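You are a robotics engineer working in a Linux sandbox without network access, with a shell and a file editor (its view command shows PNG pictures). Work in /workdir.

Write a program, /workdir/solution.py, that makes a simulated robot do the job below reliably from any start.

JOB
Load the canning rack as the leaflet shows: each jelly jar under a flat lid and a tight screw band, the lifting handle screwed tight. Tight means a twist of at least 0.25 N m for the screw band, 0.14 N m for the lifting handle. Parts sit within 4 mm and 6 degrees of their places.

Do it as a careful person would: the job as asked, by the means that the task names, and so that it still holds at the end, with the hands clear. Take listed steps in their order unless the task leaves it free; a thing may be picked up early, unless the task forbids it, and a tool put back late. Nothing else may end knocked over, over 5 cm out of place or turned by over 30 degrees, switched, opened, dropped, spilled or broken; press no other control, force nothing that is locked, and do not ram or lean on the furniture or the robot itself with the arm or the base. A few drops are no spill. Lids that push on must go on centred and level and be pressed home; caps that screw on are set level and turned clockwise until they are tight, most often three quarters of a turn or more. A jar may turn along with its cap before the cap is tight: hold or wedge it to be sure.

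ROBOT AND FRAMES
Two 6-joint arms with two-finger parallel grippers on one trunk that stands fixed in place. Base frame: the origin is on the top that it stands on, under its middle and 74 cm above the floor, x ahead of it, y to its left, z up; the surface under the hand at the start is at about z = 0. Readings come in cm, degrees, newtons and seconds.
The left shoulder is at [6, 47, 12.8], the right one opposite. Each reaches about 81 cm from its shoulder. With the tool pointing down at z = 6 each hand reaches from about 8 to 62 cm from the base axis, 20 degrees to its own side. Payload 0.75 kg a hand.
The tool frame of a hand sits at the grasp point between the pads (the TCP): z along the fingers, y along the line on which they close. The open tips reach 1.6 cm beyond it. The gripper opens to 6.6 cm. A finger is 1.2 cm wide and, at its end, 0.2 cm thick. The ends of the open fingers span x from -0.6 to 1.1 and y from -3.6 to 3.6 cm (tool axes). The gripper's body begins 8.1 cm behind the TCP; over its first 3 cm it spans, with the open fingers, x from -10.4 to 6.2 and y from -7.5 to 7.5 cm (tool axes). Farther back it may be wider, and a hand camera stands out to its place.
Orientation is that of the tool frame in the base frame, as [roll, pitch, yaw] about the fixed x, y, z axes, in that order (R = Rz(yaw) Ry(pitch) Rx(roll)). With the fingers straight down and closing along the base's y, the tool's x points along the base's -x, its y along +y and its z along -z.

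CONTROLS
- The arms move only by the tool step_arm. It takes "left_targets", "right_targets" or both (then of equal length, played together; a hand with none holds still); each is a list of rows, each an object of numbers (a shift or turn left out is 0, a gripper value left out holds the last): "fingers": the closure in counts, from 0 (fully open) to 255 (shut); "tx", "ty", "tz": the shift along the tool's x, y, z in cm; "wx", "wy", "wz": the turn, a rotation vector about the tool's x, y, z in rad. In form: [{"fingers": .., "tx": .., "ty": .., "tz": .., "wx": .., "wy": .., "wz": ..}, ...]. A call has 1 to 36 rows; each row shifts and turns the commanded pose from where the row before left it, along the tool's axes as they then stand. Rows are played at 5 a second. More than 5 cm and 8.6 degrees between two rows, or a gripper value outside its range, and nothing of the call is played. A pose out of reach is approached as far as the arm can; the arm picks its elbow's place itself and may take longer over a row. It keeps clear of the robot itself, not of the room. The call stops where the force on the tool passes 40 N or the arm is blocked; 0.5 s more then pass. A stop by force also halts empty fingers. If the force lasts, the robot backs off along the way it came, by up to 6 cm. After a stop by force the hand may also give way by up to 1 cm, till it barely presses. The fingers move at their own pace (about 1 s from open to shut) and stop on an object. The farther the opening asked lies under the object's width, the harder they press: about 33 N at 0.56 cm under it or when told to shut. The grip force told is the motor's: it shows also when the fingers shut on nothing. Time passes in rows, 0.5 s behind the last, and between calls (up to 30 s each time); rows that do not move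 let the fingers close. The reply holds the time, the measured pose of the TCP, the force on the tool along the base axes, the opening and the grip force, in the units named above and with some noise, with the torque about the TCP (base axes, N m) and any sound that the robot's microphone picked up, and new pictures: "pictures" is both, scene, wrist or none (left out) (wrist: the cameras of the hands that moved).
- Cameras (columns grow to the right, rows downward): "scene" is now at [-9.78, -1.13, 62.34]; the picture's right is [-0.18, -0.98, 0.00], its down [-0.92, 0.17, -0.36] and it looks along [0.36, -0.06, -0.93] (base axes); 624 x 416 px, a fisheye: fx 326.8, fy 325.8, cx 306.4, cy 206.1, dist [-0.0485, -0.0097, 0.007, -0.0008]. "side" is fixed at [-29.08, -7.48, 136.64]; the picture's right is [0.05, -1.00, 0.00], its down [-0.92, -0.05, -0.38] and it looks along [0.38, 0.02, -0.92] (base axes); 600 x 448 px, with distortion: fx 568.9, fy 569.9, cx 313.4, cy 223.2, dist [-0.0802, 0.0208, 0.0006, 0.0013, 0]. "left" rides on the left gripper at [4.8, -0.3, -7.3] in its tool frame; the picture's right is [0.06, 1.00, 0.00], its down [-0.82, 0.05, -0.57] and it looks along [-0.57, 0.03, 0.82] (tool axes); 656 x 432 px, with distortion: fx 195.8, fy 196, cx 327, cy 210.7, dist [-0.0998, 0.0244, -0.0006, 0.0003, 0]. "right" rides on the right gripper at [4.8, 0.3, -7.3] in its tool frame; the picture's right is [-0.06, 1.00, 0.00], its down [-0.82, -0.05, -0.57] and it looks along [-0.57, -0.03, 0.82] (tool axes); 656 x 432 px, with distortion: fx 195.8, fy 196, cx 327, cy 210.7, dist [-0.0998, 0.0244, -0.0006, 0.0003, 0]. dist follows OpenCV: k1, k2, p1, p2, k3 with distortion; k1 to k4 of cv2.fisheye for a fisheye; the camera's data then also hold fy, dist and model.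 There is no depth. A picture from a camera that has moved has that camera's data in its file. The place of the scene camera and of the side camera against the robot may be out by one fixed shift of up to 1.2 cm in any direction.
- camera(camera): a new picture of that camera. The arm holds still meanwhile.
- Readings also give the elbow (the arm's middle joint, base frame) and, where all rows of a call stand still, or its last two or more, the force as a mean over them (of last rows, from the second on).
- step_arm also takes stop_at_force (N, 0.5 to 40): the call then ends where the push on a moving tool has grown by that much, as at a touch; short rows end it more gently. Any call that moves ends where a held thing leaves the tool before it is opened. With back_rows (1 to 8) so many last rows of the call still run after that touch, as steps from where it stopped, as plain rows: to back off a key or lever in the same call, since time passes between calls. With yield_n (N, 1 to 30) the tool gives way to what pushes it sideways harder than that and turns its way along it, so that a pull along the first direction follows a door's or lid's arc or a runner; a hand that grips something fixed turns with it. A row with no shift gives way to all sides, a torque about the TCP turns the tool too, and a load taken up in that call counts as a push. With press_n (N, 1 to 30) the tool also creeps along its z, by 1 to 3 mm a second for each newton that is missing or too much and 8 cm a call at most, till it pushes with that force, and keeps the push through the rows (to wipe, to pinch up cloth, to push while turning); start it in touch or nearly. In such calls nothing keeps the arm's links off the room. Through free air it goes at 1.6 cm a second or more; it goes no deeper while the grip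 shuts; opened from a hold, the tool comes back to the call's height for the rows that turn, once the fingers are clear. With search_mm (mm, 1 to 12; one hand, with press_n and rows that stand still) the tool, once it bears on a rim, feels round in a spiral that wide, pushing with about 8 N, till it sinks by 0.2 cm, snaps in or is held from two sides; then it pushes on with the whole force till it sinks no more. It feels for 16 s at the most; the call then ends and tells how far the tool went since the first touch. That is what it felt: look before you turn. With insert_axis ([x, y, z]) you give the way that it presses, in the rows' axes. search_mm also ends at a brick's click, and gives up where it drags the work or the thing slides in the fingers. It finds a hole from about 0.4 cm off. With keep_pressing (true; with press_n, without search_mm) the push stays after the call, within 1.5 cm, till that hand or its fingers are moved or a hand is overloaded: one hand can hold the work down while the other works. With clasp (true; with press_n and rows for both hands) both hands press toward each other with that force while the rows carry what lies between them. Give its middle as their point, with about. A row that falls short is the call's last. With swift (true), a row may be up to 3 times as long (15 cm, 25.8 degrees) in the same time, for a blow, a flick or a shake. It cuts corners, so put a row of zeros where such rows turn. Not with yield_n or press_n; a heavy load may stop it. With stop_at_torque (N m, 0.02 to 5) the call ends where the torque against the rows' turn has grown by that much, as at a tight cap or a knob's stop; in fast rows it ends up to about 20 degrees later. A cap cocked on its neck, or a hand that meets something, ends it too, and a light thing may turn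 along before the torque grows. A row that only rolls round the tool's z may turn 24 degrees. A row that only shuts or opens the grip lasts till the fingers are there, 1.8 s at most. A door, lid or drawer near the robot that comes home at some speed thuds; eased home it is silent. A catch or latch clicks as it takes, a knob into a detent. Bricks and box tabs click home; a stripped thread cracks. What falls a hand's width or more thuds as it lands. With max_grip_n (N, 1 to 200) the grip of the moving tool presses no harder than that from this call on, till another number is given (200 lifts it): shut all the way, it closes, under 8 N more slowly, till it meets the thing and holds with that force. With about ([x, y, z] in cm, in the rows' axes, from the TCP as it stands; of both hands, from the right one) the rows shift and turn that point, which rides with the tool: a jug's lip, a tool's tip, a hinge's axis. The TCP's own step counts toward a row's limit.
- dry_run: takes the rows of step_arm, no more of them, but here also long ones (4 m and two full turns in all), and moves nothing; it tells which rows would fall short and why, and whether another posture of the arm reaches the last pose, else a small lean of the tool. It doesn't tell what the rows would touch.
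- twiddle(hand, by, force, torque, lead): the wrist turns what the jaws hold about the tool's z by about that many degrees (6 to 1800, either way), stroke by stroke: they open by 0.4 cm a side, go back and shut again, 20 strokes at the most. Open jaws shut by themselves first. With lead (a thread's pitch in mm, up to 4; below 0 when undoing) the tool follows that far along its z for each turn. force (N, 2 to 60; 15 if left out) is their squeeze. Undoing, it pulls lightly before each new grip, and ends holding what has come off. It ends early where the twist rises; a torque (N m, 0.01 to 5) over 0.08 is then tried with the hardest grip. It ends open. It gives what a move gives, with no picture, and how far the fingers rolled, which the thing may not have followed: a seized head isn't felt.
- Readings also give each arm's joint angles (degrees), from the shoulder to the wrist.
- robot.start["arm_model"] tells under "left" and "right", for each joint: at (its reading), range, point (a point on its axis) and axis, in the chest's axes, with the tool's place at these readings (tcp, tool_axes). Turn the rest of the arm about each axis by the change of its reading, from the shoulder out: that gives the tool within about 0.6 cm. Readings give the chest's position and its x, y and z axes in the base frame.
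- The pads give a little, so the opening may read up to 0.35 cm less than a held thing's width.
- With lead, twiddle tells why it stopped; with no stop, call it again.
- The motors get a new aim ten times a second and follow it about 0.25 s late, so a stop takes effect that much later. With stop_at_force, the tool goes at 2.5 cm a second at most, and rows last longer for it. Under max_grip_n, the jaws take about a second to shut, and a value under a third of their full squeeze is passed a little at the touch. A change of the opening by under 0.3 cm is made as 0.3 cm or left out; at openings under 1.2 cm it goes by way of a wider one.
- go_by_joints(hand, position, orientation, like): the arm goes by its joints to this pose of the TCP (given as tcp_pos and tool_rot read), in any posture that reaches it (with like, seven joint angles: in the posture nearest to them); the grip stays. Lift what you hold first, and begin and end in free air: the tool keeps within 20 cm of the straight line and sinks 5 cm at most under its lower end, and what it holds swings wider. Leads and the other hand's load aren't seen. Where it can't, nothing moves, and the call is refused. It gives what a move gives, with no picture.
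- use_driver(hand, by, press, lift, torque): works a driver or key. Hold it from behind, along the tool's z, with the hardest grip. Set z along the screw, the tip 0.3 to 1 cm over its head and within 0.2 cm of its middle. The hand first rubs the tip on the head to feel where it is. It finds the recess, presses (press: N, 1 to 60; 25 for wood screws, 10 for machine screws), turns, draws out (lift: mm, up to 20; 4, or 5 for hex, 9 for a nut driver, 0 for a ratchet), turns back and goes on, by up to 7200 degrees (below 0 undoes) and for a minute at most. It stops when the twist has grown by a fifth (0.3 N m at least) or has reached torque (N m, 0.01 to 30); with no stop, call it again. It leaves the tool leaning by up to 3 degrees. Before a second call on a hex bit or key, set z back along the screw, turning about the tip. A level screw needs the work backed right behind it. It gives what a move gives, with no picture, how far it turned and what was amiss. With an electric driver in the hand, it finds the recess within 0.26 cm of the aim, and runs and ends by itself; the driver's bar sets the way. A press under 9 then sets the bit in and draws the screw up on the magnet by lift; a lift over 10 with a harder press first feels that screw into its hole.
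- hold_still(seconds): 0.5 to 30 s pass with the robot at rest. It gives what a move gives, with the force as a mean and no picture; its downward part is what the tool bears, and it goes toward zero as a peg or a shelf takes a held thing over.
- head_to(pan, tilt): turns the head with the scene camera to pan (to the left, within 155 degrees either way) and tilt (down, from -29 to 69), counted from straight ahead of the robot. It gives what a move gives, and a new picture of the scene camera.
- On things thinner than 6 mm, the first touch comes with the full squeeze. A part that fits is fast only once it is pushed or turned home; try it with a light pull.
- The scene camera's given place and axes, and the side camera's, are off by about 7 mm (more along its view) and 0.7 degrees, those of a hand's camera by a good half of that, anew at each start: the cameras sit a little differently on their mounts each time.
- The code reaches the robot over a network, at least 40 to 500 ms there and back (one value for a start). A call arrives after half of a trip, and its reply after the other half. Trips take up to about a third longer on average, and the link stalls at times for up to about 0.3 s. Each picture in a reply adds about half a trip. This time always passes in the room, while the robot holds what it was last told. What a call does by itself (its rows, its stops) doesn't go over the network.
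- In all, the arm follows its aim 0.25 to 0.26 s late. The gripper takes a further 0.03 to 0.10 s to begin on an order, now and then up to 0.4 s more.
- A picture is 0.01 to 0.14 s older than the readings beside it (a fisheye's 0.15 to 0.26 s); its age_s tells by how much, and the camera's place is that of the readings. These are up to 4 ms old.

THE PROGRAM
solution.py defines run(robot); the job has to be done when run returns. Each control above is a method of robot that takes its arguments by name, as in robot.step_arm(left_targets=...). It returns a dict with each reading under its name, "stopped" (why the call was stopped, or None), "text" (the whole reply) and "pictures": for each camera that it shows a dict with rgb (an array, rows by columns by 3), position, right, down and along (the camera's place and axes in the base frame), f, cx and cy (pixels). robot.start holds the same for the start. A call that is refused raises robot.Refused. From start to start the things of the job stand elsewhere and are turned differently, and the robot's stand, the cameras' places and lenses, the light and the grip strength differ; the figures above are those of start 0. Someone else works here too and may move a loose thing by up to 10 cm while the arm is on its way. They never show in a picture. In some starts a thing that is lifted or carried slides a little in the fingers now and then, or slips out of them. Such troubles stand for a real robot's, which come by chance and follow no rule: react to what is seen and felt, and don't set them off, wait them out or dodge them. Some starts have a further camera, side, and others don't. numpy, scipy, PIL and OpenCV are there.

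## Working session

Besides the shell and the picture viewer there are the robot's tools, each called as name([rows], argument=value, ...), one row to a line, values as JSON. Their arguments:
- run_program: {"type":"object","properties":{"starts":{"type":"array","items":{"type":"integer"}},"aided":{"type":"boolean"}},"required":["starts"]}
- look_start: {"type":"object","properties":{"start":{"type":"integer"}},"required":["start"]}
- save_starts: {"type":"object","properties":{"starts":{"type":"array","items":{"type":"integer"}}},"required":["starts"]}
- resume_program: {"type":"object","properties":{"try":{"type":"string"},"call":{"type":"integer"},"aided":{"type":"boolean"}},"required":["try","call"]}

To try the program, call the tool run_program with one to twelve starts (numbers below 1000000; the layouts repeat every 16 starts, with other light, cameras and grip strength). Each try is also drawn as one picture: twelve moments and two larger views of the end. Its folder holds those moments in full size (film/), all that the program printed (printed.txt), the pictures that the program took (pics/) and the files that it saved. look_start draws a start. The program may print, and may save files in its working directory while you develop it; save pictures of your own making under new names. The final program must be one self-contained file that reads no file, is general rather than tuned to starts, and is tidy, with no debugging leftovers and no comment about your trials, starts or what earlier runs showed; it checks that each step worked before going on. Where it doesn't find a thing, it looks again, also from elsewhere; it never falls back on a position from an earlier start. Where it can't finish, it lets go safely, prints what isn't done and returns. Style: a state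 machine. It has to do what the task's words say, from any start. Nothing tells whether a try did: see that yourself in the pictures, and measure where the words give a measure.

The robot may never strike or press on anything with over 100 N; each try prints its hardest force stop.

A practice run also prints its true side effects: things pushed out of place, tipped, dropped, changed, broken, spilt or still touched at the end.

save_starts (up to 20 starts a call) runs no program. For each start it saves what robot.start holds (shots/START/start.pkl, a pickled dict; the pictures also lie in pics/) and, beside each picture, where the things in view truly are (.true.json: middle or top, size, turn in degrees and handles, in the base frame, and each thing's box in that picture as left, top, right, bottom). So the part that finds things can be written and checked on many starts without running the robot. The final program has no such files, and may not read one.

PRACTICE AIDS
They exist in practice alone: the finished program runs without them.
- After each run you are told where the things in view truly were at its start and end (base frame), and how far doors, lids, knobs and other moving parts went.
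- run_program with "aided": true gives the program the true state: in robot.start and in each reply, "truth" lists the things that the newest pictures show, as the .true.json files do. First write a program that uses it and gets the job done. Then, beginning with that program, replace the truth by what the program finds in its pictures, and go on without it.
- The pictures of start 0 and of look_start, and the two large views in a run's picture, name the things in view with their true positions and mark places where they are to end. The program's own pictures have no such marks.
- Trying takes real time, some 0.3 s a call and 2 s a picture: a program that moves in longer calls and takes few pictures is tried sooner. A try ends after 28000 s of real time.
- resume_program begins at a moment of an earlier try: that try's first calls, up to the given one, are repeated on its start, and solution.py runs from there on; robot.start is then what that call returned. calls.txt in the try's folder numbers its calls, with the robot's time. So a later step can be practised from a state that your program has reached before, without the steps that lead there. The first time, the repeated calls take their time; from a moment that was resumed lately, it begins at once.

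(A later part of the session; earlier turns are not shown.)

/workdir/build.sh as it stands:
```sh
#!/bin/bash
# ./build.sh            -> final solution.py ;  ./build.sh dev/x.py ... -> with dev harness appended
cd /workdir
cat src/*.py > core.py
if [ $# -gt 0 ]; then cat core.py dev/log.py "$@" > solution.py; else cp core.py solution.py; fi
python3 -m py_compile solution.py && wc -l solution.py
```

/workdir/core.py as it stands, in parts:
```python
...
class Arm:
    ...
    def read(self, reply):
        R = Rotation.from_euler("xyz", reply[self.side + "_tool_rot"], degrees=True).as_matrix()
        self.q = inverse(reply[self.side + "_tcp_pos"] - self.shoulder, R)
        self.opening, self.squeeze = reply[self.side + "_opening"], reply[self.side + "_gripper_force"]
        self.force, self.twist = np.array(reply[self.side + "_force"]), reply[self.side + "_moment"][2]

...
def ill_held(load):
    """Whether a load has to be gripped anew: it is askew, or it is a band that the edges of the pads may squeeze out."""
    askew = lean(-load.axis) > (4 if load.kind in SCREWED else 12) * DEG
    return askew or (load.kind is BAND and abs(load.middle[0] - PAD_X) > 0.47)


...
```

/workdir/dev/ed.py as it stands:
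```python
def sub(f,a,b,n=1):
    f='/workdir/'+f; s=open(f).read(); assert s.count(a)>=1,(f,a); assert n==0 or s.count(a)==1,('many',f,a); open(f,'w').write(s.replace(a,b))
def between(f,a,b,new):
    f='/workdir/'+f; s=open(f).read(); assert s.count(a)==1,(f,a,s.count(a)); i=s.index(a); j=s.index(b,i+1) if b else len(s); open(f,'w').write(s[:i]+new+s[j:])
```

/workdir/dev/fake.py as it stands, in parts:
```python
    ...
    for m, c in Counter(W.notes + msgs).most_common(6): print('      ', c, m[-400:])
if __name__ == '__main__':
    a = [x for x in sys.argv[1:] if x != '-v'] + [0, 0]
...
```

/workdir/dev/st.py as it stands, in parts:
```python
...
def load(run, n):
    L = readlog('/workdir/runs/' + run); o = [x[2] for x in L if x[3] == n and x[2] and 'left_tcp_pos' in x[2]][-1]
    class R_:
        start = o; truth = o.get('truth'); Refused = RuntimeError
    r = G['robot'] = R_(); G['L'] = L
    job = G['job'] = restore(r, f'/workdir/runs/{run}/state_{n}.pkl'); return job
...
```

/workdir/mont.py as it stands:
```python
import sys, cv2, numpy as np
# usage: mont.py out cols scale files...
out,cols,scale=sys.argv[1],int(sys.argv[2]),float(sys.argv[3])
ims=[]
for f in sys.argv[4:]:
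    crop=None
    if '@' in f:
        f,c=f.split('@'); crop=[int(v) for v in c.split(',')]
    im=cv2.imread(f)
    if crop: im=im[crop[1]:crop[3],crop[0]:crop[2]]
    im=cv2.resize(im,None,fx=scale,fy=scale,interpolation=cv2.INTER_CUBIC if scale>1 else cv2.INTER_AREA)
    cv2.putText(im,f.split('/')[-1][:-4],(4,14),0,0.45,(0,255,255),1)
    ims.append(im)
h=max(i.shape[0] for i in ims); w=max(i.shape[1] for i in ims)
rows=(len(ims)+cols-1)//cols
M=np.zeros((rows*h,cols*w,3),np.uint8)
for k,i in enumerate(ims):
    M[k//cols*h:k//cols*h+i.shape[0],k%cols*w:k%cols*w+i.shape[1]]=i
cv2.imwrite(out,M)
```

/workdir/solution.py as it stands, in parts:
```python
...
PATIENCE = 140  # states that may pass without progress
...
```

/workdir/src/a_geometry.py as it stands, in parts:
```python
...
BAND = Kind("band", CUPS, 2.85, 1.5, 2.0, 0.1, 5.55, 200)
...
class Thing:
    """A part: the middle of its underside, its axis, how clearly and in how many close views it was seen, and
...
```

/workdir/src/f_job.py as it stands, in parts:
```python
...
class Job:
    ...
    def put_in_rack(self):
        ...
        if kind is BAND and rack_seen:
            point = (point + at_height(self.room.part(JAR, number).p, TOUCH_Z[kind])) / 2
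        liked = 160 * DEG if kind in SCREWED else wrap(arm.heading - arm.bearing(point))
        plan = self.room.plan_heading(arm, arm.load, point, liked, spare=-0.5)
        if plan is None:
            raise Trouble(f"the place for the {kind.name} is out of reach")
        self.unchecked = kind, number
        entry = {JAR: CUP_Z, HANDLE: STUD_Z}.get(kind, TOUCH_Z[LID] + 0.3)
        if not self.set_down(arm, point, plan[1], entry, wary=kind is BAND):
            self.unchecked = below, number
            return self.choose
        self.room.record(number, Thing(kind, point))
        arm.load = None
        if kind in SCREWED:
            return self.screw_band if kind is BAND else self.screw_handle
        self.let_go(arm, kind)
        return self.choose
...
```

```bash
cd /workdir; (timeout 550 python3 dev/fake.py 0 8 > /tmp/f1.txt 2>&1 &); timeout 550 python3 dev/fake.py 8 16 0.05 0.05 > /tmp/f2.txt 2>&1; sleep 5; cut -c1-220 /tmp/f1.txt | tail -25; echo; cut -c1-220 /tmp/f2.txt | tail -40
```

```text
0 L0 OK calls 901 rows 4556 cpu 14 {'relay': 3, 'survey': 2, 'search': 0, 'recover': 0, 'examine': 1, 'fetch_anyhow': 1, 'draw_rack': 0} [28.8  0. ]
1 L1 OK calls 956 rows 4418 cpu 14 {'relay': 6, 'survey': 2, 'search': 0, 'recover': 0, 'examine': 1, 'fetch_anyhow': 1, 'draw_rack': 0} [35.1 10.6]
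2 L2 OK calls 902 rows 4212 cpu 13 {'relay': 3, 'survey': 2, 'search': 0, 'recover': 0, 'examine': 1, 'fetch_anyhow': 1, 'draw_rack': 0} [31.6 -8.4]
3 L3 OK calls 920 rows 4544 cpu 14 {'relay': 4, 'survey': 2, 'search': 0, 'recover': 0, 'examine': 1, 'fetch_anyhow': 1, 'draw_rack': 0} [30.6  1.9]
4 L4 OK calls 944 rows 4301 cpu 14 {'relay': 5, 'survey': 2, 'search': 0, 'recover': 0, 'examine': 1, 'fetch_anyhow': 1, 'draw_rack': 0} [ 34.2 -10.3]
5 L5 OK calls 953 rows 4491 cpu 15 {'relay': 6, 'survey': 2, 'search': 0, 'recover': 0, 'examine': 1, 'fetch_anyhow': 1, 'draw_rack': 0} [26.2 10.5]
6 L6 OK calls 939 rows 4559 cpu 15 {'relay': 5, 'survey': 2, 'search': 0, 'recover': 0, 'examine': 1, 'fetch_anyhow': 1, 'draw_rack': 0} [31.4  8.5]
       1 HIT tighten_band 2 ('arms', array([26.9, 12.7,  8.4]))
       1 HIT tighten_band 1 ('arms', array([26.9, 12.7,  8.4]))
7 L7 OK calls 899 rows 4567 cpu 13 {'relay': 3, 'survey': 2, 'search': 0, 'recover': 0, 'examine': 1, 'fetch_anyhow': 1, 'draw_rack': 0} [28.8  0. ]

8 L8 OK calls 1009 rows 4699 cpu 15 {'relay': 6, 'survey': 3, 'search': 0, 'recover': 1, 'examine': 3, 'fetch_anyhow': 1, 'draw_rack': 0} [28.8 10. ]
       1 dropped lid by 9.6 axis [0. 0. 1.]
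       1 put_in_rack: the lid has left the fingers
9 L9 OK calls 1024 rows 4742 cpu 15 {'relay': 6, 'survey': 3, 'search': 0, 'recover': 1, 'examine': 5, 'fetch_anyhow': 1, 'draw_rack': 0} [27.4 10.6]
       1 dropped jar by 4.7 axis [0. 0. 1.]
       1 put_in_rack: the jar has left the fingers
10 L10 OK calls 1210 rows 5962 cpu 21 {'relay': 8, 'survey': 4, 'search': 1, 'recover': 2, 'examine': 7, 'fetch_anyhow': 3, 'draw_rack': 0} [31.9 11.1]
       1 dropped jar by 9.0 axis [0.27 0.96 0.  ]
       1 dropped band by 9.2 axis [-0. -0. -1.]
       1 dropped band by 1.0 axis [0. 0. 1.]
       1 put_in_rack: the jar has left the fingers
       1 put_in_rack: the band has left the fingers
11 L11 OK calls 1033 rows 5088 cpu 17 {'relay': 4, 'survey': 5, 'search': 0, 'recover': 2, 'examine': 8, 'fetch_anyhow': 2, 'draw_rack': 0} [28.4 -5.4]
       1 dropped jar by 10.1 axis [0. 0. 1.]
       1 dropped handle by 15.0 axis [0.86 0.5  0.  ]
       1 relay: the jar has left the fingers
       1 lay_down: the handle has left the fingers
12 L12 OK calls 962 rows 4642 cpu 14 {'relay': 4, 'survey': 4, 'search': 0, 'recover': 0, 'examine': 3, 'fetch_anyhow': 2, 'draw_rack': 0} [25.9 -8.9]
       1 HIT fetch 2 ('hand', 'right', np.float64(-0.27), array([ 17.2, -56.3,   1.4]))
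       1 HIT fetch 1 ('hand', 'right', np.float64(-0.27), array([ 17.2, -56.3,   1.4]))
13 L13 OK calls 979 rows 4839 cpu 15 {'relay': 1, 'survey': 5, 'search': 0, 'recover': 1, 'examine': 7, 'fetch_anyhow': 2, 'draw_rack': 0} [29.4 -5.5]
       1 dropped lid by 7.8 axis [0. 0. 1.]
       1 put_in_rack: the lid has left the fingers
14 L14 OK calls 924 rows 4657 cpu 16 {'relay': 3, 'survey': 3, 'search': 0, 'recover': 0, 'examine': 2, 'fetch_anyhow': 1, 'draw_rack': 0} [30.3  0.5]
       1 HIT fetch 2 ('hand', 'right', np.float64(-0.25), array([ 48.4, -23. ,   1.4]))
       1 HIT fetch 1 ('hand', 'right', np.float64(-0.25), array([ 48.4, -23. ,   1.4]))
15 L15 OK calls 1149 rows 5890 cpu 19 {'relay': 4, 'survey': 5, 'search': 1, 'recover': 2, 'examine': 12, 'fetch_anyhow': 3, 'draw_rack': 0} [28.8  5. ]
       3 HIT lay_down 2 ('hand', 'right', np.float64(-0.26), array([ 41.7, -45. ,   1.2]))
       2 HIT lay_down 1 ('hand', 'right', np.float64(-0.26), array([ 41.7, -45. ,   1.2]))
       1 dropped band by 7.6 axis [-0.46 -0.89  0.  ]
       1 dropped band by 7.8 axis [-0. -0. -1.]
       1 dropped band by 2.0 axis [0. 0. 1.]
       1 put_in_rack: the band has left the fingers
```

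```bash
cd /workdir; grep -n "def measure_held" -A4 dev/fake.py | cut -c1-220; tail -22 dev/fake.py | cut -c1-200; python3 - <<'EOF'
s=open('/workdir/dev/fake.py').read()
i=s.index("if __name__") if "if __name__" in s else None
patch='''
_mh=measure_held; _n=[0]
def measure_held(view, load, p, R):
    t=_mh(view, load, p, R)
    if load.kind is BAND:
        _n[0]+=1
        if _n[0] in (2,7,8): t=Thing(BAND,t.p+[-0.33,0,0],t.axis); sys.stdout.write('ILL %d %s\\n'%(_n[0],ill_held(t)))
    return t
'''
open('/workdir/dev/fake_ill.py','w').write(s[:i]+patch+s[i:])
EOF
timeout 200 python3 dev/fake_ill.py 0 1 -v 2>&1 | grep -n "ILL\|band\|OK\|FAIL" | cut -c1-140 | head -60; rm dev/fake_ill.py
```

```text
178:def measure_held(view, load, p, R):
179-    T = [t for t in W.things if t.kind is load.kind and np.linalg.norm(t.middle - load.carried(p, R).middle) < 2]
180-    return Thing(load.kind, T[0].relative(p, R).p * [1, 0, 1], unit(T[0].relative(p, R).axis * [1, 0, 1])) if T else load
181-def check_rack(arm, view): arm.model.calibration.x[38:] = [*W.rack[:2], W.turn]; return True
182-Arm.check_rack = check_rack; ArmModel.add_fingers = lambda *a: True
        if '-v' in sys.argv:
            print('   WAYS from', arm.p, arm.R[:, 2], arm.q / DEG, 'to', arm.model.tool(ways[0][-1])[0], 'here %.2f' % job.room_along(arm, [arm.q]), 'load', arm.load and (arm.load.p, arm.load.axis))
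            for w in ways: print('      ', np.array([job.room_along(arm, [q]) for q in w])[:26])
        raise
Job.clearest = clearest
def attempt(seed, move_p, slip_p, verbose):
    global W, JOB
    W = Fake(seed, move_p, slip_p); JOB = Job(W); out = io.StringIO(); count = Counter(); t0 = time.process_time(); slow = 0
    with contextlib.redirect_stdout(sys.stdout if verbose else out):
        try:
            while JOB.state:
                name = JOB.state.__name__; count[name] += 1; t1 = time.process_time()
                if name not in ('choose', 'deliver'): print(W.calls, name, JOB.arm and JOB.arm.side, JOB.thing and (JOB.thing.kind.name, JOB.thing.p), JOB.number)
                JOB.step()
        except Exception: W.notes.append(traceback.format_exc()); print(W.notes[-1])
    ok = all(W.racked(t) and t.upright and abs(t.p[2] - SEAT_Z[t.kind]) < 0.1 and min(gap(t.p, c) for c in W.cups + [W.rack]) < 0.4 for t in W.things)
    msgs = [l for l in out.getvalue().split('\n') if l and not l[0].isdigit() and not l.startswith(('   FAKE', 'The rack'))]
    print(seed, 'L%d' % (seed % 16), 'OK' if ok else 'FAILED', 'calls', W.calls, 'rows', W.rows, 'cpu %.0f' % (time.process_time() - t0), {k: count[k] for k in ('relay', 'survey', 'search', 'recover',
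    for m, c in Counter(W.notes + msgs).most_common(6): print('      ', c, m[-400:])
if __name__ == '__main__':
    a = [x for x in sys.argv[1:] if x != '-v'] + [0, 0]
    for seed in range(int(a[0]), int(a[1])): attempt(seed, float(a[2]), float(a[3]), '-v' in sys.argv)
32:292 fetch right ('band', array([ 15.93, -16.54,   0.  ])) 2
33:304 put_in_rack right ('band', array([ 15.93, -16.54,   0.  ])) 2
34:ILL 2 True
35:309 inspect right ('band', array([ 15.93, -16.54,   0.  ])) 2
36:311 relay right ('band', array([ 15.93, -16.54,   0.  ])) 2
37:320 fetch right ('band', array([ 39.96, -19.74,   0.  ])) 2
38:331 put_in_rack right ('band', array([ 39.96, -19.74,   0.  ])) 2
39:340 screw_band right ('band', array([ 39.96, -19.74,   0.  ])) 2
40:366 inspect right ('band', array([ 39.96, -19.74,   0.  ])) 2
41:370 fetch right ('band', array([ 15., -18.,   0.])) 3
42:380 put_in_rack right ('band', array([ 15., -18.,   0.])) 3
43:ILL 7 True
44:386 inspect right ('band', array([ 15., -18.,   0.])) 3
45:389 relay right ('band', array([ 15., -18.,   0.])) 3
46:ILL 8 True
47:398 fetch right ('band', array([ 15., -19.,   0.])) 3
48:409 put_in_rack right ('band', array([ 15., -19.,   0.])) 3
49:419 screw_band right ('band', array([ 15., -19.,   0.])) 3
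50:445 inspect right ('band', array([ 15., -19.,   0.])) 3
51:448 fetch right ('band', array([  0.36, -23.85,   0.  ])) 1
52:458 put_in_rack right ('band', array([  0.36, -23.85,   0.  ])) 1
53:467 screw_band right ('band', array([  0.36, -23.85,   0.  ])) 1
54:493 inspect right ('band', array([  0.36, -23.85,   0.  ])) 1
55:498 fetch right ('band', array([ 19.48, -46.58,   0.  ])) 0
56:509 relay right ('band', array([ 19.48, -46.58,   0.  ])) 0
57:521 fetch left ('band', array([13., -9.,  0.])) 0
58:531 put_in_rack left ('band', array([13., -9.,  0.])) 0
59:540 screw_band left ('band', array([13., -9.,  0.])) 0
60:566 inspect left ('band', array([13., -9.,  0.])) 0
61:570 tighten_band left ('band', array([33.39, -4.55,  6.26])) 0
62:608 inspect left ('band', array([33.39, -4.55,  6.26])) 0
63:610 tighten_band left ('band', array([33.39, -4.55,  6.26])) 1
64:648 inspect left ('band', array([33.39, -4.55,  6.26])) 1
65:650 tighten_band left ('band', array([33.39, -4.55,  6.26])) 2
66:690 inspect right ('band', array([33.39, -4.55,  6.26])) 2
67:692 tighten_band right ('band', array([33.39, -4.55,  6.26])) 3
68:732 inspect right ('band', array([33.39, -4.55,  6.26])) 3
77:The rack is loaded. Twists felt, in N m: band 0.52, band 0.52, band 0.39, band 0.39, handle 0.85.
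78:0 L0 OK calls 951 rows 4719 cpu 15 {'relay': 5, 'survey': 2, 'search': 0, 'recover': 0, 'examine': 1, 'fetch_anyhow': 1, 'draw_rack': 0} 
```

```bash
cd /workdir; python3 - <<'EOF'
exec(open('/workdir/dev/ed.py').read())
sub('src/f_job.py','wary=kind is BAND):','wary=kind is BAND and self.idle < PATIENCE / 3):')
EOF
./build.sh; timeout 100 python3 dev/fake.py 2 3 | cut -c1-150; mkdir -p old/v9; cp solution.py src/*.py old/v9/; md5sum solution.py
```

```text
2311 solution.py
2 L2 OK calls 902 rows 4212 cpu 13 {'relay': 3, 'survey': 2, 'search': 0, 'recover': 0, 'examine': 1, 'fetch_anyhow': 1, 'draw_rack': 0} [31.6 -8.4]
c6133e74a841992a5eb9ff1a7b84123d  solution.py
```

run_program(starts=[314,315,316,317,318,319,320,321])

```text
start 314: the program ran to its end; ended at 1712 s after 1088 calls; force stops 0; side effects: none; picture: runs/032_start314/film.png
truly, at the start (base frame, cm): canning rack middle [31.9, 11.1, 1.7], turned -91.0 degrees; homemade jelly jar middle [12.6, 1.5, 3.3], turned 72.0 degrees; flat lid middle [31.1, -6.7, 1.7], turned -73.0 degrees; homemade jelly jar middle [28.1, 31.0, 3.3], turned -89.0 degrees; flat lid middle [33.4, -14.4, 1.7], turned -73.0 degrees; homemade jelly jar middle [28.0, 46.2, 3.3], turned 48.0 degrees; flat lid middle [35.7, -22.0, 1.7], turned -73.0 degrees; homemade jelly jar middle [24.0, 59.3, 3.3], turned -161.0 degrees; flat lid middle [38.1, -29.7, 1.7], turned -73.0 degrees; screw band middle [4.7, -23.6, 0.7], turned 51.0 degrees; screw band middle [20.8, -9.0, 0.7], turned 155.0 degrees; screw band middle [14.0, -22.9, 0.7], turned -99.0 degrees; screw band middle [22.3, -31.0, 0.7], turned -178.0 degrees; lifting handle middle [13.9, 9.7, 1.5], turned -177.0 degrees; lid board middle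 [34.6, -18.2, 0.7], turned -73.0 degrees; leaflet middle [63.4, 10.6, 13.3], turned -70.0 degrees
truly, at the end (base frame, cm): canning rack middle [31.8, 11.1, 1.7], turned -91.0 degrees; homemade jelly jar middle [36.4, 15.6, 4.0], turned 108.0 degrees; flat lid middle [36.3, 6.5, 7.3], turned -155.0 degrees; homemade jelly jar middle [27.3, 15.7, 4.0], turned -10.0 degrees; flat lid middle [27.2, 6.6, 7.3], turned 109.0 degrees; homemade jelly jar middle [27.2, 6.6, 4.0], turned -89.0 degrees; flat lid middle [27.3, 15.7, 7.3], turned 32.0 degrees; homemade jelly jar middle [36.3, 6.5, 4.0], turned 157.0 degrees; flat lid middle [36.3, 15.6, 7.3], turned -17.0 degrees; screw band middle [36.4, 15.6, 7.0], turned 75.0 degrees; screw band middle [36.3, 6.5, 7.0], turned -144.0 degrees; screw band middle [27.2, 6.6, 7.0], turned -40.0 degrees; screw band middle [27.3, 15.7, 7.0], turned -122.0 degrees; lifting handle middle [31.8, 11.1, 7.7], turned 9.0 degrees; lid board middle [34.6, -18.2, 0.7], turned -73.0 degrees
The rack is loaded. Twists felt, in N m: band 0.53, band 0.42, band 0.41, band 0.45, handle 0.40.

start 315: the program ran to its end; ended at 1724 s after 976 calls; force stops 0; side effects: none; picture: runs/032_start315/film.png
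truly, at the start (base frame, cm): canning rack middle [28.4, -5.3, 1.7], turned -90.0 degrees; homemade jelly jar middle [38.4, 15.1, 3.3], turned -8.0 degrees; flat lid middle [30.8, -21.4, 1.7], turned -86.0 degrees; homemade jelly jar middle [9.1, 18.7, 3.3], turned 39.0 degrees; flat lid middle [31.4, -29.4, 1.7], turned -86.0 degrees; homemade jelly jar middle [22.1, 38.9, 3.3], turned 11.0 degrees; flat lid middle [31.9, -37.4, 1.7], turned -86.0 degrees; homemade jelly jar middle [26.8, 23.1, 3.3], turned 25.0 degrees; flat lid middle [32.4, -45.4, 1.7], turned -86.0 degrees; screw band middle [16.4, -22.8, 0.7], turned 154.0 degrees; screw band middle [22.9, -38.6, 0.7], turned 102.0 degrees; screw band middle [13.7, -34.6, 0.7], turned 5.0 degrees; screw band middle [41.6, -30.0, 0.7], turned 107.0 degrees; lifting handle middle [15.2, -2.8, 1.5], turned -78.0 degrees; lid board middle [31.6, -33.4, 0.7], turned -86.0 degrees; leaflet middle [60.9, 3.1, 13.3], turned -107.0 degrees
truly, at the end (base frame, cm): canning rack middle [28.4, -5.4, 1.7], turned -90.0 degrees; homemade jelly jar middle [33.0, -0.9, 4.0], turned 31.0 degrees; flat lid middle [23.8, -10.0, 7.3], turned -1.0 degrees; homemade jelly jar middle [33.0, -10.1, 4.0], turned 177.0 degrees; flat lid middle [32.9, -0.9, 7.3], turned 129.0 degrees; homemade jelly jar middle [23.9, -10.0, 4.0], turned 20.0 degrees; flat lid middle [23.8, -0.7, 7.3], turned -27.0 degrees; homemade jelly jar middle [23.7, -0.8, 4.0], turned 75.0 degrees; flat lid middle [33.0, -10.1, 7.3], turned 155.0 degrees; screw band middle [23.9, -10.0, 7.0], turned 152.0 degrees; screw band middle [23.7, -0.8, 7.0], turned 164.0 degrees; screw band middle [33.0, -10.1, 7.0], turned 23.0 degrees; screw band middle [33.0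, -0.9, 7.0], turned 144.0 degrees; lifting handle middle [28.4, -5.4, 7.7], turned 174.0 degrees; lid board middle [31.6, -33.4, 0.7], turned -86.0 degrees
The rack is loaded. Twists felt, in N m: band 0.61, band 0.58, band 0.64, band 0.51, handle 0.33.

start 316: the program ran to its end; ended at 1956 s after 950 calls; force stops 0; side effects: none; picture: runs/032_start316/film.png
truly, at the start (base frame, cm): canning rack middle [25.9, -8.9, 1.7], turned -93.0 degrees; homemade jelly jar middle [24.2, 8.0, 3.3], turned -163.0 degrees; flat lid middle [23.1, -28.5, 1.7], turned -93.0 degrees; homemade jelly jar middle [-0.3, 23.2, 3.3], turned -145.0 degrees; flat lid middle [22.7, -36.5, 1.7], turned -93.0 degrees; homemade jelly jar middle [41.4, 29.9, 3.3], turned -175.0 degrees; flat lid middle [22.4, -44.5, 1.7], turned -93.0 degrees; homemade jelly jar middle [38.1, 15.5, 3.3], turned -118.0 degrees; flat lid middle [22.0, -52.5, 1.7], turned -93.0 degrees; screw band middle [15.3, 7.0, 0.7], turned 95.0 degrees; screw band middle [6.5, -29.3, 0.7], turned -167.0 degrees; screw band middle [7.4, -10.4, 0.7], turned -7.0 degrees; screw band middle [39.3, -31.4, 0.7], turned 66.0 degrees; lifting handle middle [25.2, 20.6, 1.5], turned 154.0 degrees; lid board middle [22.5, -40.5, 0.7], turned -93.0 degrees; leaflet middle [56.7, -6.8, 13.3], turned -84.0 degrees
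truly, at the end (base frame, cm): canning rack middle [26.1, -8.8, 1.7], turned -93.0 degrees; homemade jelly jar middle [21.7, -4.0, 4.0], turned -50.0 degrees; flat lid middle [21.4, -13.1, 7.3], turned 16.0 degrees; homemade jelly jar middle [21.4, -13.1, 4.0], turned 73.0 degrees; flat lid middle [30.9, -4.4, 7.3], turned -142.0 degrees; homemade jelly jar middle [30.9, -4.4, 4.0], turned -167.0 degrees; flat lid middle [21.8, -4.0, 7.3], turned -14.0 degrees; homemade jelly jar middle [30.5, -13.5, 4.0], turned 27.0 degrees; flat lid middle [30.6, -13.5, 7.3], turned 176.0 degrees; screw band middle [30.9, -4.4, 7.0], turned 83.0 degrees; screw band middle [30.5, -13.5, 7.0], turned 167.0 degrees; screw band middle [21.7, -4.0, 7.0], turned 107.0 degrees; screw band middle [21.4, -13.1, 7.0], turned 87.0 degrees; lifting handle middle [26.1, -8.8, 7.7], turned 166.0 degrees; lid board middle [22.5, -40.5, 0.7], turned -93.0 degrees
The rack is loaded. Twists felt, in N m: band 0.59, band 0.45, band 0.61, band 0.43, handle 0.31.

start 317: the program ran to its end; ended at 1836 s after 1092 calls; force stops 0; side effects: none; picture: runs/032_start317/film.png
truly, at the start (base frame, cm): canning rack middle [29.4, -5.5, 1.7], turned -83.0 degrees; homemade jelly jar middle [10.3, -5.4, 3.3], turned 93.0 degrees; flat lid middle [24.9, -21.7, 1.7], turned -87.0 degrees; homemade jelly jar middle [32.2, 37.5, 3.3], turned -166.0 degrees; flat lid middle [25.3, -29.7, 1.7], turned -87.0 degrees; homemade jelly jar middle [37.1, 14.0, 3.3], turned 46.0 degrees; flat lid middle [25.7, -37.7, 1.7], turned -87.0 degrees; homemade jelly jar middle [10.4, 21.8, 3.3], turned -104.0 degrees; flat lid middle [26.0, -45.7, 1.7], turned -87.0 degrees; screw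 band middle [37.4, -38.3, 0.7], turned -13.0 degrees; screw band middle [2.7, -30.5, 0.7], turned 86.0 degrees; screw band middle [39.1, -23.6, 0.7], turned 159.0 degrees; screw band middle [7.3, -20.7, 0.7], turned -71.0 degrees; lifting handle middle [34.8, 25.5, 1.5], turned 123.0 degrees; lid board middle [25.5, -33.7, 0.7], turned -87.0 degrees; leaflet middle [62.5, -14.7, 13.3], turned -82.0 degrees
truly, at the end (base frame, cm): canning rack middle [29.6, -5.4, 1.7], turned -82.0 degrees; homemade jelly jar middle [25.7, -10.5, 4.0], turned 147.0 degrees; flat lid middle [25.7, -10.5, 7.3], turned -17.0 degrees; homemade jelly jar middle [34.6, -9.4, 4.0], turned 46.0 degrees; flat lid middle [33.4, -0.4, 7.3], turned -64.0 degrees; homemade jelly jar middle [24.3, -1.5, 4.0], turned 178.0 degrees; flat lid middle [24.4, -1.4, 7.3], turned 66.0 degrees; homemade jelly jar middle [33.5, -0.4, 4.0], turned -19.0 degrees; flat lid middle [34.6, -9.4, 7.3], turned -114.0 degrees; screw band middle [34.6, -9.4, 7.0], turned 33.0 degrees; screw band middle [33.5, -0.4, 7.0], turned 82.0 degrees; screw band middle [25.7, -10.5, 7.0], turned -145.0 degrees; screw band middle [24.3, -1.5, 7.0], turned -113.0 degrees; lifting handle middle [29.6, -5.4, 7.7], turned -145.0 degrees; lid board middle [25.5, -33.7, 0.7], turned -87.0 degrees
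put_in_rack: the jar has left the fingers
The rack is loaded. Twists felt, in N m: band 0.44, band 0.59, band 0.54, band 0.55, handle 0.28.

start 318: the program ran to its end; ended at 1601 s after 1009 calls; force stops 0; side effects: none; picture: runs/032_start318/film.png
truly, at the start (base frame, cm): canning rack middle [30.3, 0.5, 1.7], turned -88.0 degrees; homemade jelly jar middle [33.2, 16.7, 3.3], turned 7.0 degrees; flat lid middle [41.1, -15.1, 1.7], turned -83.0 degrees; homemade jelly jar middle [25.2, 41.9, 3.3], turned 30.0 degrees; flat lid middle [42.0, -23.0, 1.7], turned -83.0 degrees; homemade jelly jar middle [39.0, 31.9, 3.3], turned 69.0 degrees; flat lid middle [43.0, -30.9, 1.7], turned -83.0 degrees; homemade jelly jar middle [24.9, 27.1, 3.3], turned -144.0 degrees; flat lid middle [43.9, -38.9, 1.7], turned -83.0 degrees; screw band middle [15.3, 2.5, 0.7], turned 95.0 degrees; screw band middle [28.0, -50.4, 0.7], turned -178.0 degrees; screw band middle [19.5, -46.1, 0.7], turned 178.0 degrees; screw band middle [22.4, -19.8, 0.7], turned -92.0 degrees; lifting handle middle [3.1, 19.9, 1.5], turned -42.0 degrees; lid board middle [42.5, -27.0, 0.7], turned -83.0 degrees; leaflet middle [61.5, 3.6, 13.3], turned -95.0 degrees
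truly, at the end (base frame, cm): canning rack middle [30.4, 0.5, 1.7], turned -89.0 degrees; homemade jelly jar middle [25.7, 5.1, 4.0], turned 143.0 degrees; flat lid middle [35.0, -4.0, 7.3], turned 97.0 degrees; homemade jelly jar middle [35.1, -4.0, 4.0], turned -120.0 degrees; flat lid middle [25.8, 5.1, 7.3], turned 14.0 degrees; homemade jelly jar middle [25.8, -4.2, 4.0], turned 167.0 degrees; flat lid middle [34.9, 5.0, 7.3], turned 120.0 degrees; homemade jelly jar middle [34.9, 5.1, 4.0], turned -42.0 degrees; flat lid middle [25.8, -4.2, 7.3], turned 144.0 degrees; screw band middle [34.9, 5.1, 7.0], turned 76.0 degrees; screw band middle [25.8, -4.2, 7.0], turned -96.0 degrees; screw band middle [25.7, 5.1, 7.0], turned 148.0 degrees; screw band middle [35.1, -4.0, 7.0], turned -84.0 degrees; lifting handle middle [30.4, 0.5, 7.7], turned 45.0 degrees; lid board middle [42.5, -27.0, 0.7], turned -83.0 degrees
The rack is loaded. Twists felt, in N m: band 0.40, band 0.51, band 0.56, band 0.39, handle 0.30.

start 319: the program ran to its end; ended at 2094 s after 1250 calls; force stops 0; side effects: none; picture: runs/032_start319/film.png
truly, at the start (base frame, cm): canning rack middle [28.8, 5.0, 1.7], turned -90.0 degrees; homemade jelly jar middle [10.7, 1.9, 3.3], turned -19.0 degrees; flat lid middle [30.8, -12.7, 1.7], turned -91.0 degrees; homemade jelly jar middle [38.7, 22.3, 3.3], turned -56.0 degrees; flat lid middle [30.6, -20.7, 1.7], turned -91.0 degrees; homemade jelly jar middle [19.4, 21.1, 3.3], turned 4.0 degrees; flat lid middle [30.5, -28.7, 1.7], turned -91.0 degrees; homemade jelly jar middle [14.5, 30.0, 3.3], turned 67.0 degrees; flat lid middle [30.3, -36.7, 1.7], turned -91.0 degrees; screw band middle [6.9, -16.5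, 0.7], turned 104.0 degrees; screw band middle [39.8, -11.9, 0.7], turned -132.0 degrees; screw band middle [9.7, -28.3, 0.7], turned 100.0 degrees; screw band middle [21.3, -38.8, 0.7], turned 32.0 degrees; lifting handle middle [34.5, 34.1, 1.5], turned 125.0 degrees; leaflet middle [57.3, 5.8, 13.3], turned -96.0 degrees; lid board middle [30.6, -24.7, 0.7], turned -91.0 degrees
truly, at the end (base frame, cm): canning rack middle [28.8, 5.0, 1.7], turned -91.0 degrees; homemade jelly jar middle [33.5, 0.3, 4.0], turned 152.0 degrees; flat lid middle [24.3, 0.4, 7.3], turned 7.0 degrees; homemade jelly jar middle [33.4, 9.6, 4.0], turned 34.0 degrees; flat lid middle [33.5, 0.3, 7.3], turned 112.0 degrees; homemade jelly jar middle [24.2, 9.7, 4.0], turned 156.0 degrees; flat lid middle [33.4, 9.6, 7.3], turned 126.0 degrees; homemade jelly jar middle [24.3, 0.4, 4.0], turned -57.0 degrees; flat lid middle [24.3, 9.8, 7.3], turned 74.0 degrees; screw band middle [24.3, 0.4, 7.0], turned 111.0 degrees; screw band middle [33.5, 0.3, 7.0], turned 127.0 degrees; screw band middle [24.2, 9.7, 7.0], turned 134.0 degrees; screw band middle [33.4, 9.6, 7.0], turned 159.0 degrees; lifting handle middle [28.8, 5.0, 7.7], turned 5.0 degrees; lid board middle [30.6, -24.7, 0.7], turned -91.0 degrees
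put_in_rack: the jar has left the fingers
relay: the right hand was stopped: stopped in row 5 (right hand): the held thing left the tool; the commanded pose is now the measured one
The rack is loaded. Twists felt, in N m: band 0.77, band 0.57, band 0.41, band 0.49, handle 0.28.

start 320: the program ran to its end; ended at 1719 s after 1007 calls; force stops 0; side effects: none; picture: runs/032_start320/film.png
truly, at the start (base frame, cm): canning rack middle [28.8, 0.0, 1.7], turned -90.0 degrees; homemade jelly jar middle [23.5, 41.8, 3.3], turned 177.0 degrees; flat lid middle [31.1, -15.4, 1.7], turned -91.0 degrees; homemade jelly jar middle [18.1, 31.9, 3.3], turned 58.0 degrees; flat lid middle [30.9, -23.4, 1.7], turned -91.0 degrees; homemade jelly jar middle [23.1, 17.6, 3.3], turned -145.0 degrees; flat lid middle [30.7, -31.4, 1.7], turned -91.0 degrees; homemade jelly jar middle [35.4, 18.2, 3.3], turned 0.0 degrees; flat lid middle [30.5, -39.4, 1.7], turned -91.0 degrees; screw band middle [40.0, -19.7, 0.7], turned 70.0 degrees; screw band middle [0.4, -23.9, 0.7], turned -41.0 degrees; screw band middle [16.0, -16.5, 0.7], turned -64.0 degrees; screw band middle [20.3, -47.8, 0.7], turned 54.0 degrees; lifting handle middle [12.0, 5.2, 1.5], turned -96.0 degrees; leaflet middle [59.4, 3.3, 13.3], turned -84.0 degrees; lid board middle [30.8, -27.4, 0.7], turned -91.0 degrees
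truly, at the end (base frame, cm): canning rack middle [28.8, 0.1, 1.7], turned -90.0 degrees; homemade jelly jar middle [33.5, -4.5, 4.0], turned 1.0 degrees; flat lid middle [24.1, 4.8, 7.3], turned -3.0 degrees; homemade jelly jar middle [33.5, 4.8, 4.0], turned 177.0 degrees; flat lid middle [24.3, -4.4, 7.3], turned 36.0 degrees; homemade jelly jar middle [24.1, 4.7, 4.0], turned -37.0 degrees; flat lid middle [33.5, -4.4, 7.3], turned 128.0 degrees; homemade jelly jar middle [24.2, -4.4, 4.0], turned 122.0 degrees; flat lid middle [33.4, 4.7, 7.3], turned 121.0 degrees; screw band middle [24.2, -4.4, 7.0], turned 107.0 degrees; screw band middle [24.1, 4.7, 7.0], turned -70.0 degrees; screw band middle [33.5, -4.5, 7.0], turned -68.0 degrees; screw band middle [33.5, 4.8, 7.0], turned -17.0 degrees; lifting handle middle [28.8, 0.1, 7.7], turned -177.0 degrees; lid board middle [30.8, -27.4, 0.7], turned -91.0 degrees
The rack is loaded. Twists felt, in N m: band 0.42, band 0.45, band 0.59, band 0.42, handle 0.28.

start 321: the program ran to its end; ended at 1610 s after 1074 calls; force stops 0; side effects: none; picture: runs/032_start321/film.png
truly, at the start (base frame, cm): canning rack middle [35.0, 10.7, 1.7], turned 93.0 degrees; homemade jelly jar middle [31.5, 31.8, 3.3], turned 176.0 degrees; flat lid middle [26.6, -6.2, 1.7], turned -83.0 degrees; homemade jelly jar middle [21.7, 33.0, 3.3], turned -121.0 degrees; flat lid middle [27.6, -14.1, 1.7], turned -83.0 degrees; homemade jelly jar middle [43.9, 45.4, 3.3], turned 57.0 degrees; flat lid middle [28.6, -22.0, 1.7], turned -83.0 degrees; homemade jelly jar middle [17.6, 15.1, 3.3], turned -122.0 degrees; flat lid middle [29.6, -30.0, 1.7], turned -83.0 degrees; screw band middle [14.6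, 0.9, 0.7], turned 115.0 degrees; screw band middle [18.5, -15.8, 0.7], turned -13.0 degrees; screw band middle [41.9, -9.8, 0.7], turned 74.0 degrees; screw band middle [2.8, -24.6, 0.7], turned 47.0 degrees; lifting handle middle [16.8, 26.5, 1.5], turned -63.0 degrees; lid board middle [28.1, -18.1, 0.7], turned -83.0 degrees; leaflet middle [62.8, 6.2, 13.3], turned -103.0 degrees
truly, at the end (base frame, cm): canning rack middle [35.0, 10.7, 1.7], turned 93.0 degrees; homemade jelly jar middle [30.6, 5.9, 4.0], turned 34.0 degrees; flat lid middle [30.6, 5.9, 7.3], turned 157.0 degrees; homemade jelly jar middle [30.1, 15.0, 4.0], turned 24.0 degrees; flat lid middle [39.9, 6.4, 7.3], turned -66.0 degrees; homemade jelly jar middle [39.8, 6.4, 4.0], turned 127.0 degrees; flat lid middle [30.1, 14.9, 7.3], turned -84.0 degrees; homemade jelly jar middle [39.5, 15.6, 4.0], turned 35.0 degrees; flat lid middle [39.5, 15.5, 7.3], turned -56.0 degrees; screw band middle [30.1, 15.0, 7.0], turned 139.0 degrees; screw band middle [30.6, 5.9, 7.0], turned 75.0 degrees; screw band middle [39.8, 6.4, 7.0], turned 110.0 degrees; screw band middle [39.5, 15.6, 7.0], turned 64.0 degrees; lifting handle middle [35.0, 10.7, 7.7], turned 76.0 degrees; lid board middle [28.1, -18.4, 0.7], turned -82.0 degrees
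The rack is loaded. Twists felt, in N m: band 0.53, band 0.27, band 0.39, band 0.42, handle 0.23.
```

```bash
cd /workdir; md5sum solution.py; for d in runs/032_*; do echo "$d $(stat -c %y $d/printed.txt | cut -c12-19)"; done; cat dev/tight.py; ls runs/032_start321 runs/032_start321/film; python3 mont.py /tmp/m.png 4 0.7 $(for d in runs/032_*; do ls $d/film/11_*; done)
```

```text
c6133e74a841992a5eb9ff1a7b84123d  solution.py
runs/032_start314 03:24:34
runs/032_start315 03:26:46
runs/032_start316 03:31:53
runs/032_start317 03:27:08
runs/032_start318 03:20:59
runs/032_start319 03:30:16
runs/032_start320 03:26:39
runs/032_start321 03:25:57
"""per two-hand tightening: true relative turn of band against jar vs. the sweep"""
import sys, re, glob
sys.path.insert(0,'/workdir')
import numpy as np
exec(open('/workdir/dev/log.py').read())
def w(a): return (a+180)%360-180
def go(d):
    L=readlog(d); T=[(n,o['truth']) for name,k,o,n in L if o and o.get('pictures') and o.get('truth')]
    V=open(d+'/verbose.txt').read().split('\n'); eps=[]; cur=None
    for l in V:
        m=re.match(r'(\d+) t=\d+ (\w+)',l)
        if m:
            cur=dict(n0=int(m.group(1)),seq=[],grips=[]) if m.group(2)=='tighten_band' else None
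            if cur: eps.append(cur)
        elif cur is not None:
            m=re.search(r'(\d+) two hands turner (\S+) holder (\S+)',l)
            if m: cur['seq'].append((int(m.group(1)),float(m.group(2)),float(m.group(3))))
            m=re.search(r'measure band \S.*-> band \[([^\]]*)\]',l)
            if m: cur['p']=np.array(m.group(1).split(),float)
            m=re.search(r'grip (\w+) (\S+) (\S+) moved .* M \[([^\]]*)\]',l)
            if m: cur['grips'].append((float(m.group(3)),float(m.group(4).split()[2])))
    for e in eps:
        if not e['seq']: continue
        def at(tr,name):
            c=[t for t in tr if t['name']==name and np.hypot(*(np.array(t['centre'][:2])-e['p'][:2]))<1.5]
            return c[0] if c else None
        ok=[(n,at(tr,'screw band'),at(tr,'homemade jelly jar')) for n,tr in T]; ok=[x for x in ok if x[1] and x[2]]
        b=[x for x in ok if x[0]<e['seq'][0][0]]; a=[x for x in ok if x[0]>e['seq'][-1][0]]
        if not a or not b: continue
        b,a=b[-1],a[0]
        db,dj=-w(a[1]['yaw']-b[1]['yaw']),-w(a[2]['yaw']-b[2]['yaw'])
        print(d[-3:],e['n0'],'steps',len(e['seq']),'sweep',4*len(e['seq']),'band %d jar %d rel %d'%(db,dj,db-dj),'z',b[1]['centre'][2],a[1]['centre'][2],'N',e['grips'][0][0],'base',e['grips'][0][1],' '.join('%.2f/%.2f'%(x[1],-x[2]) for x in e['seq'][-8:]))
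for p in sys.argv[1:]:
    for d in sorted(glob.glob('/workdir/runs/'+p+'_*')): go(d)
runs/032_start321:
calls.txt
film
film.png
pics
printed.txt
solution.py

runs/032_start321/film:
00_0s.png
01_43s.png
02_84s.png
03_159s.png
04_249s.png
05_386s.png
06_560s.png
07_690s.png
08_854s.png
09_1109s.png
10_1369s.png
11_1610s.png
```

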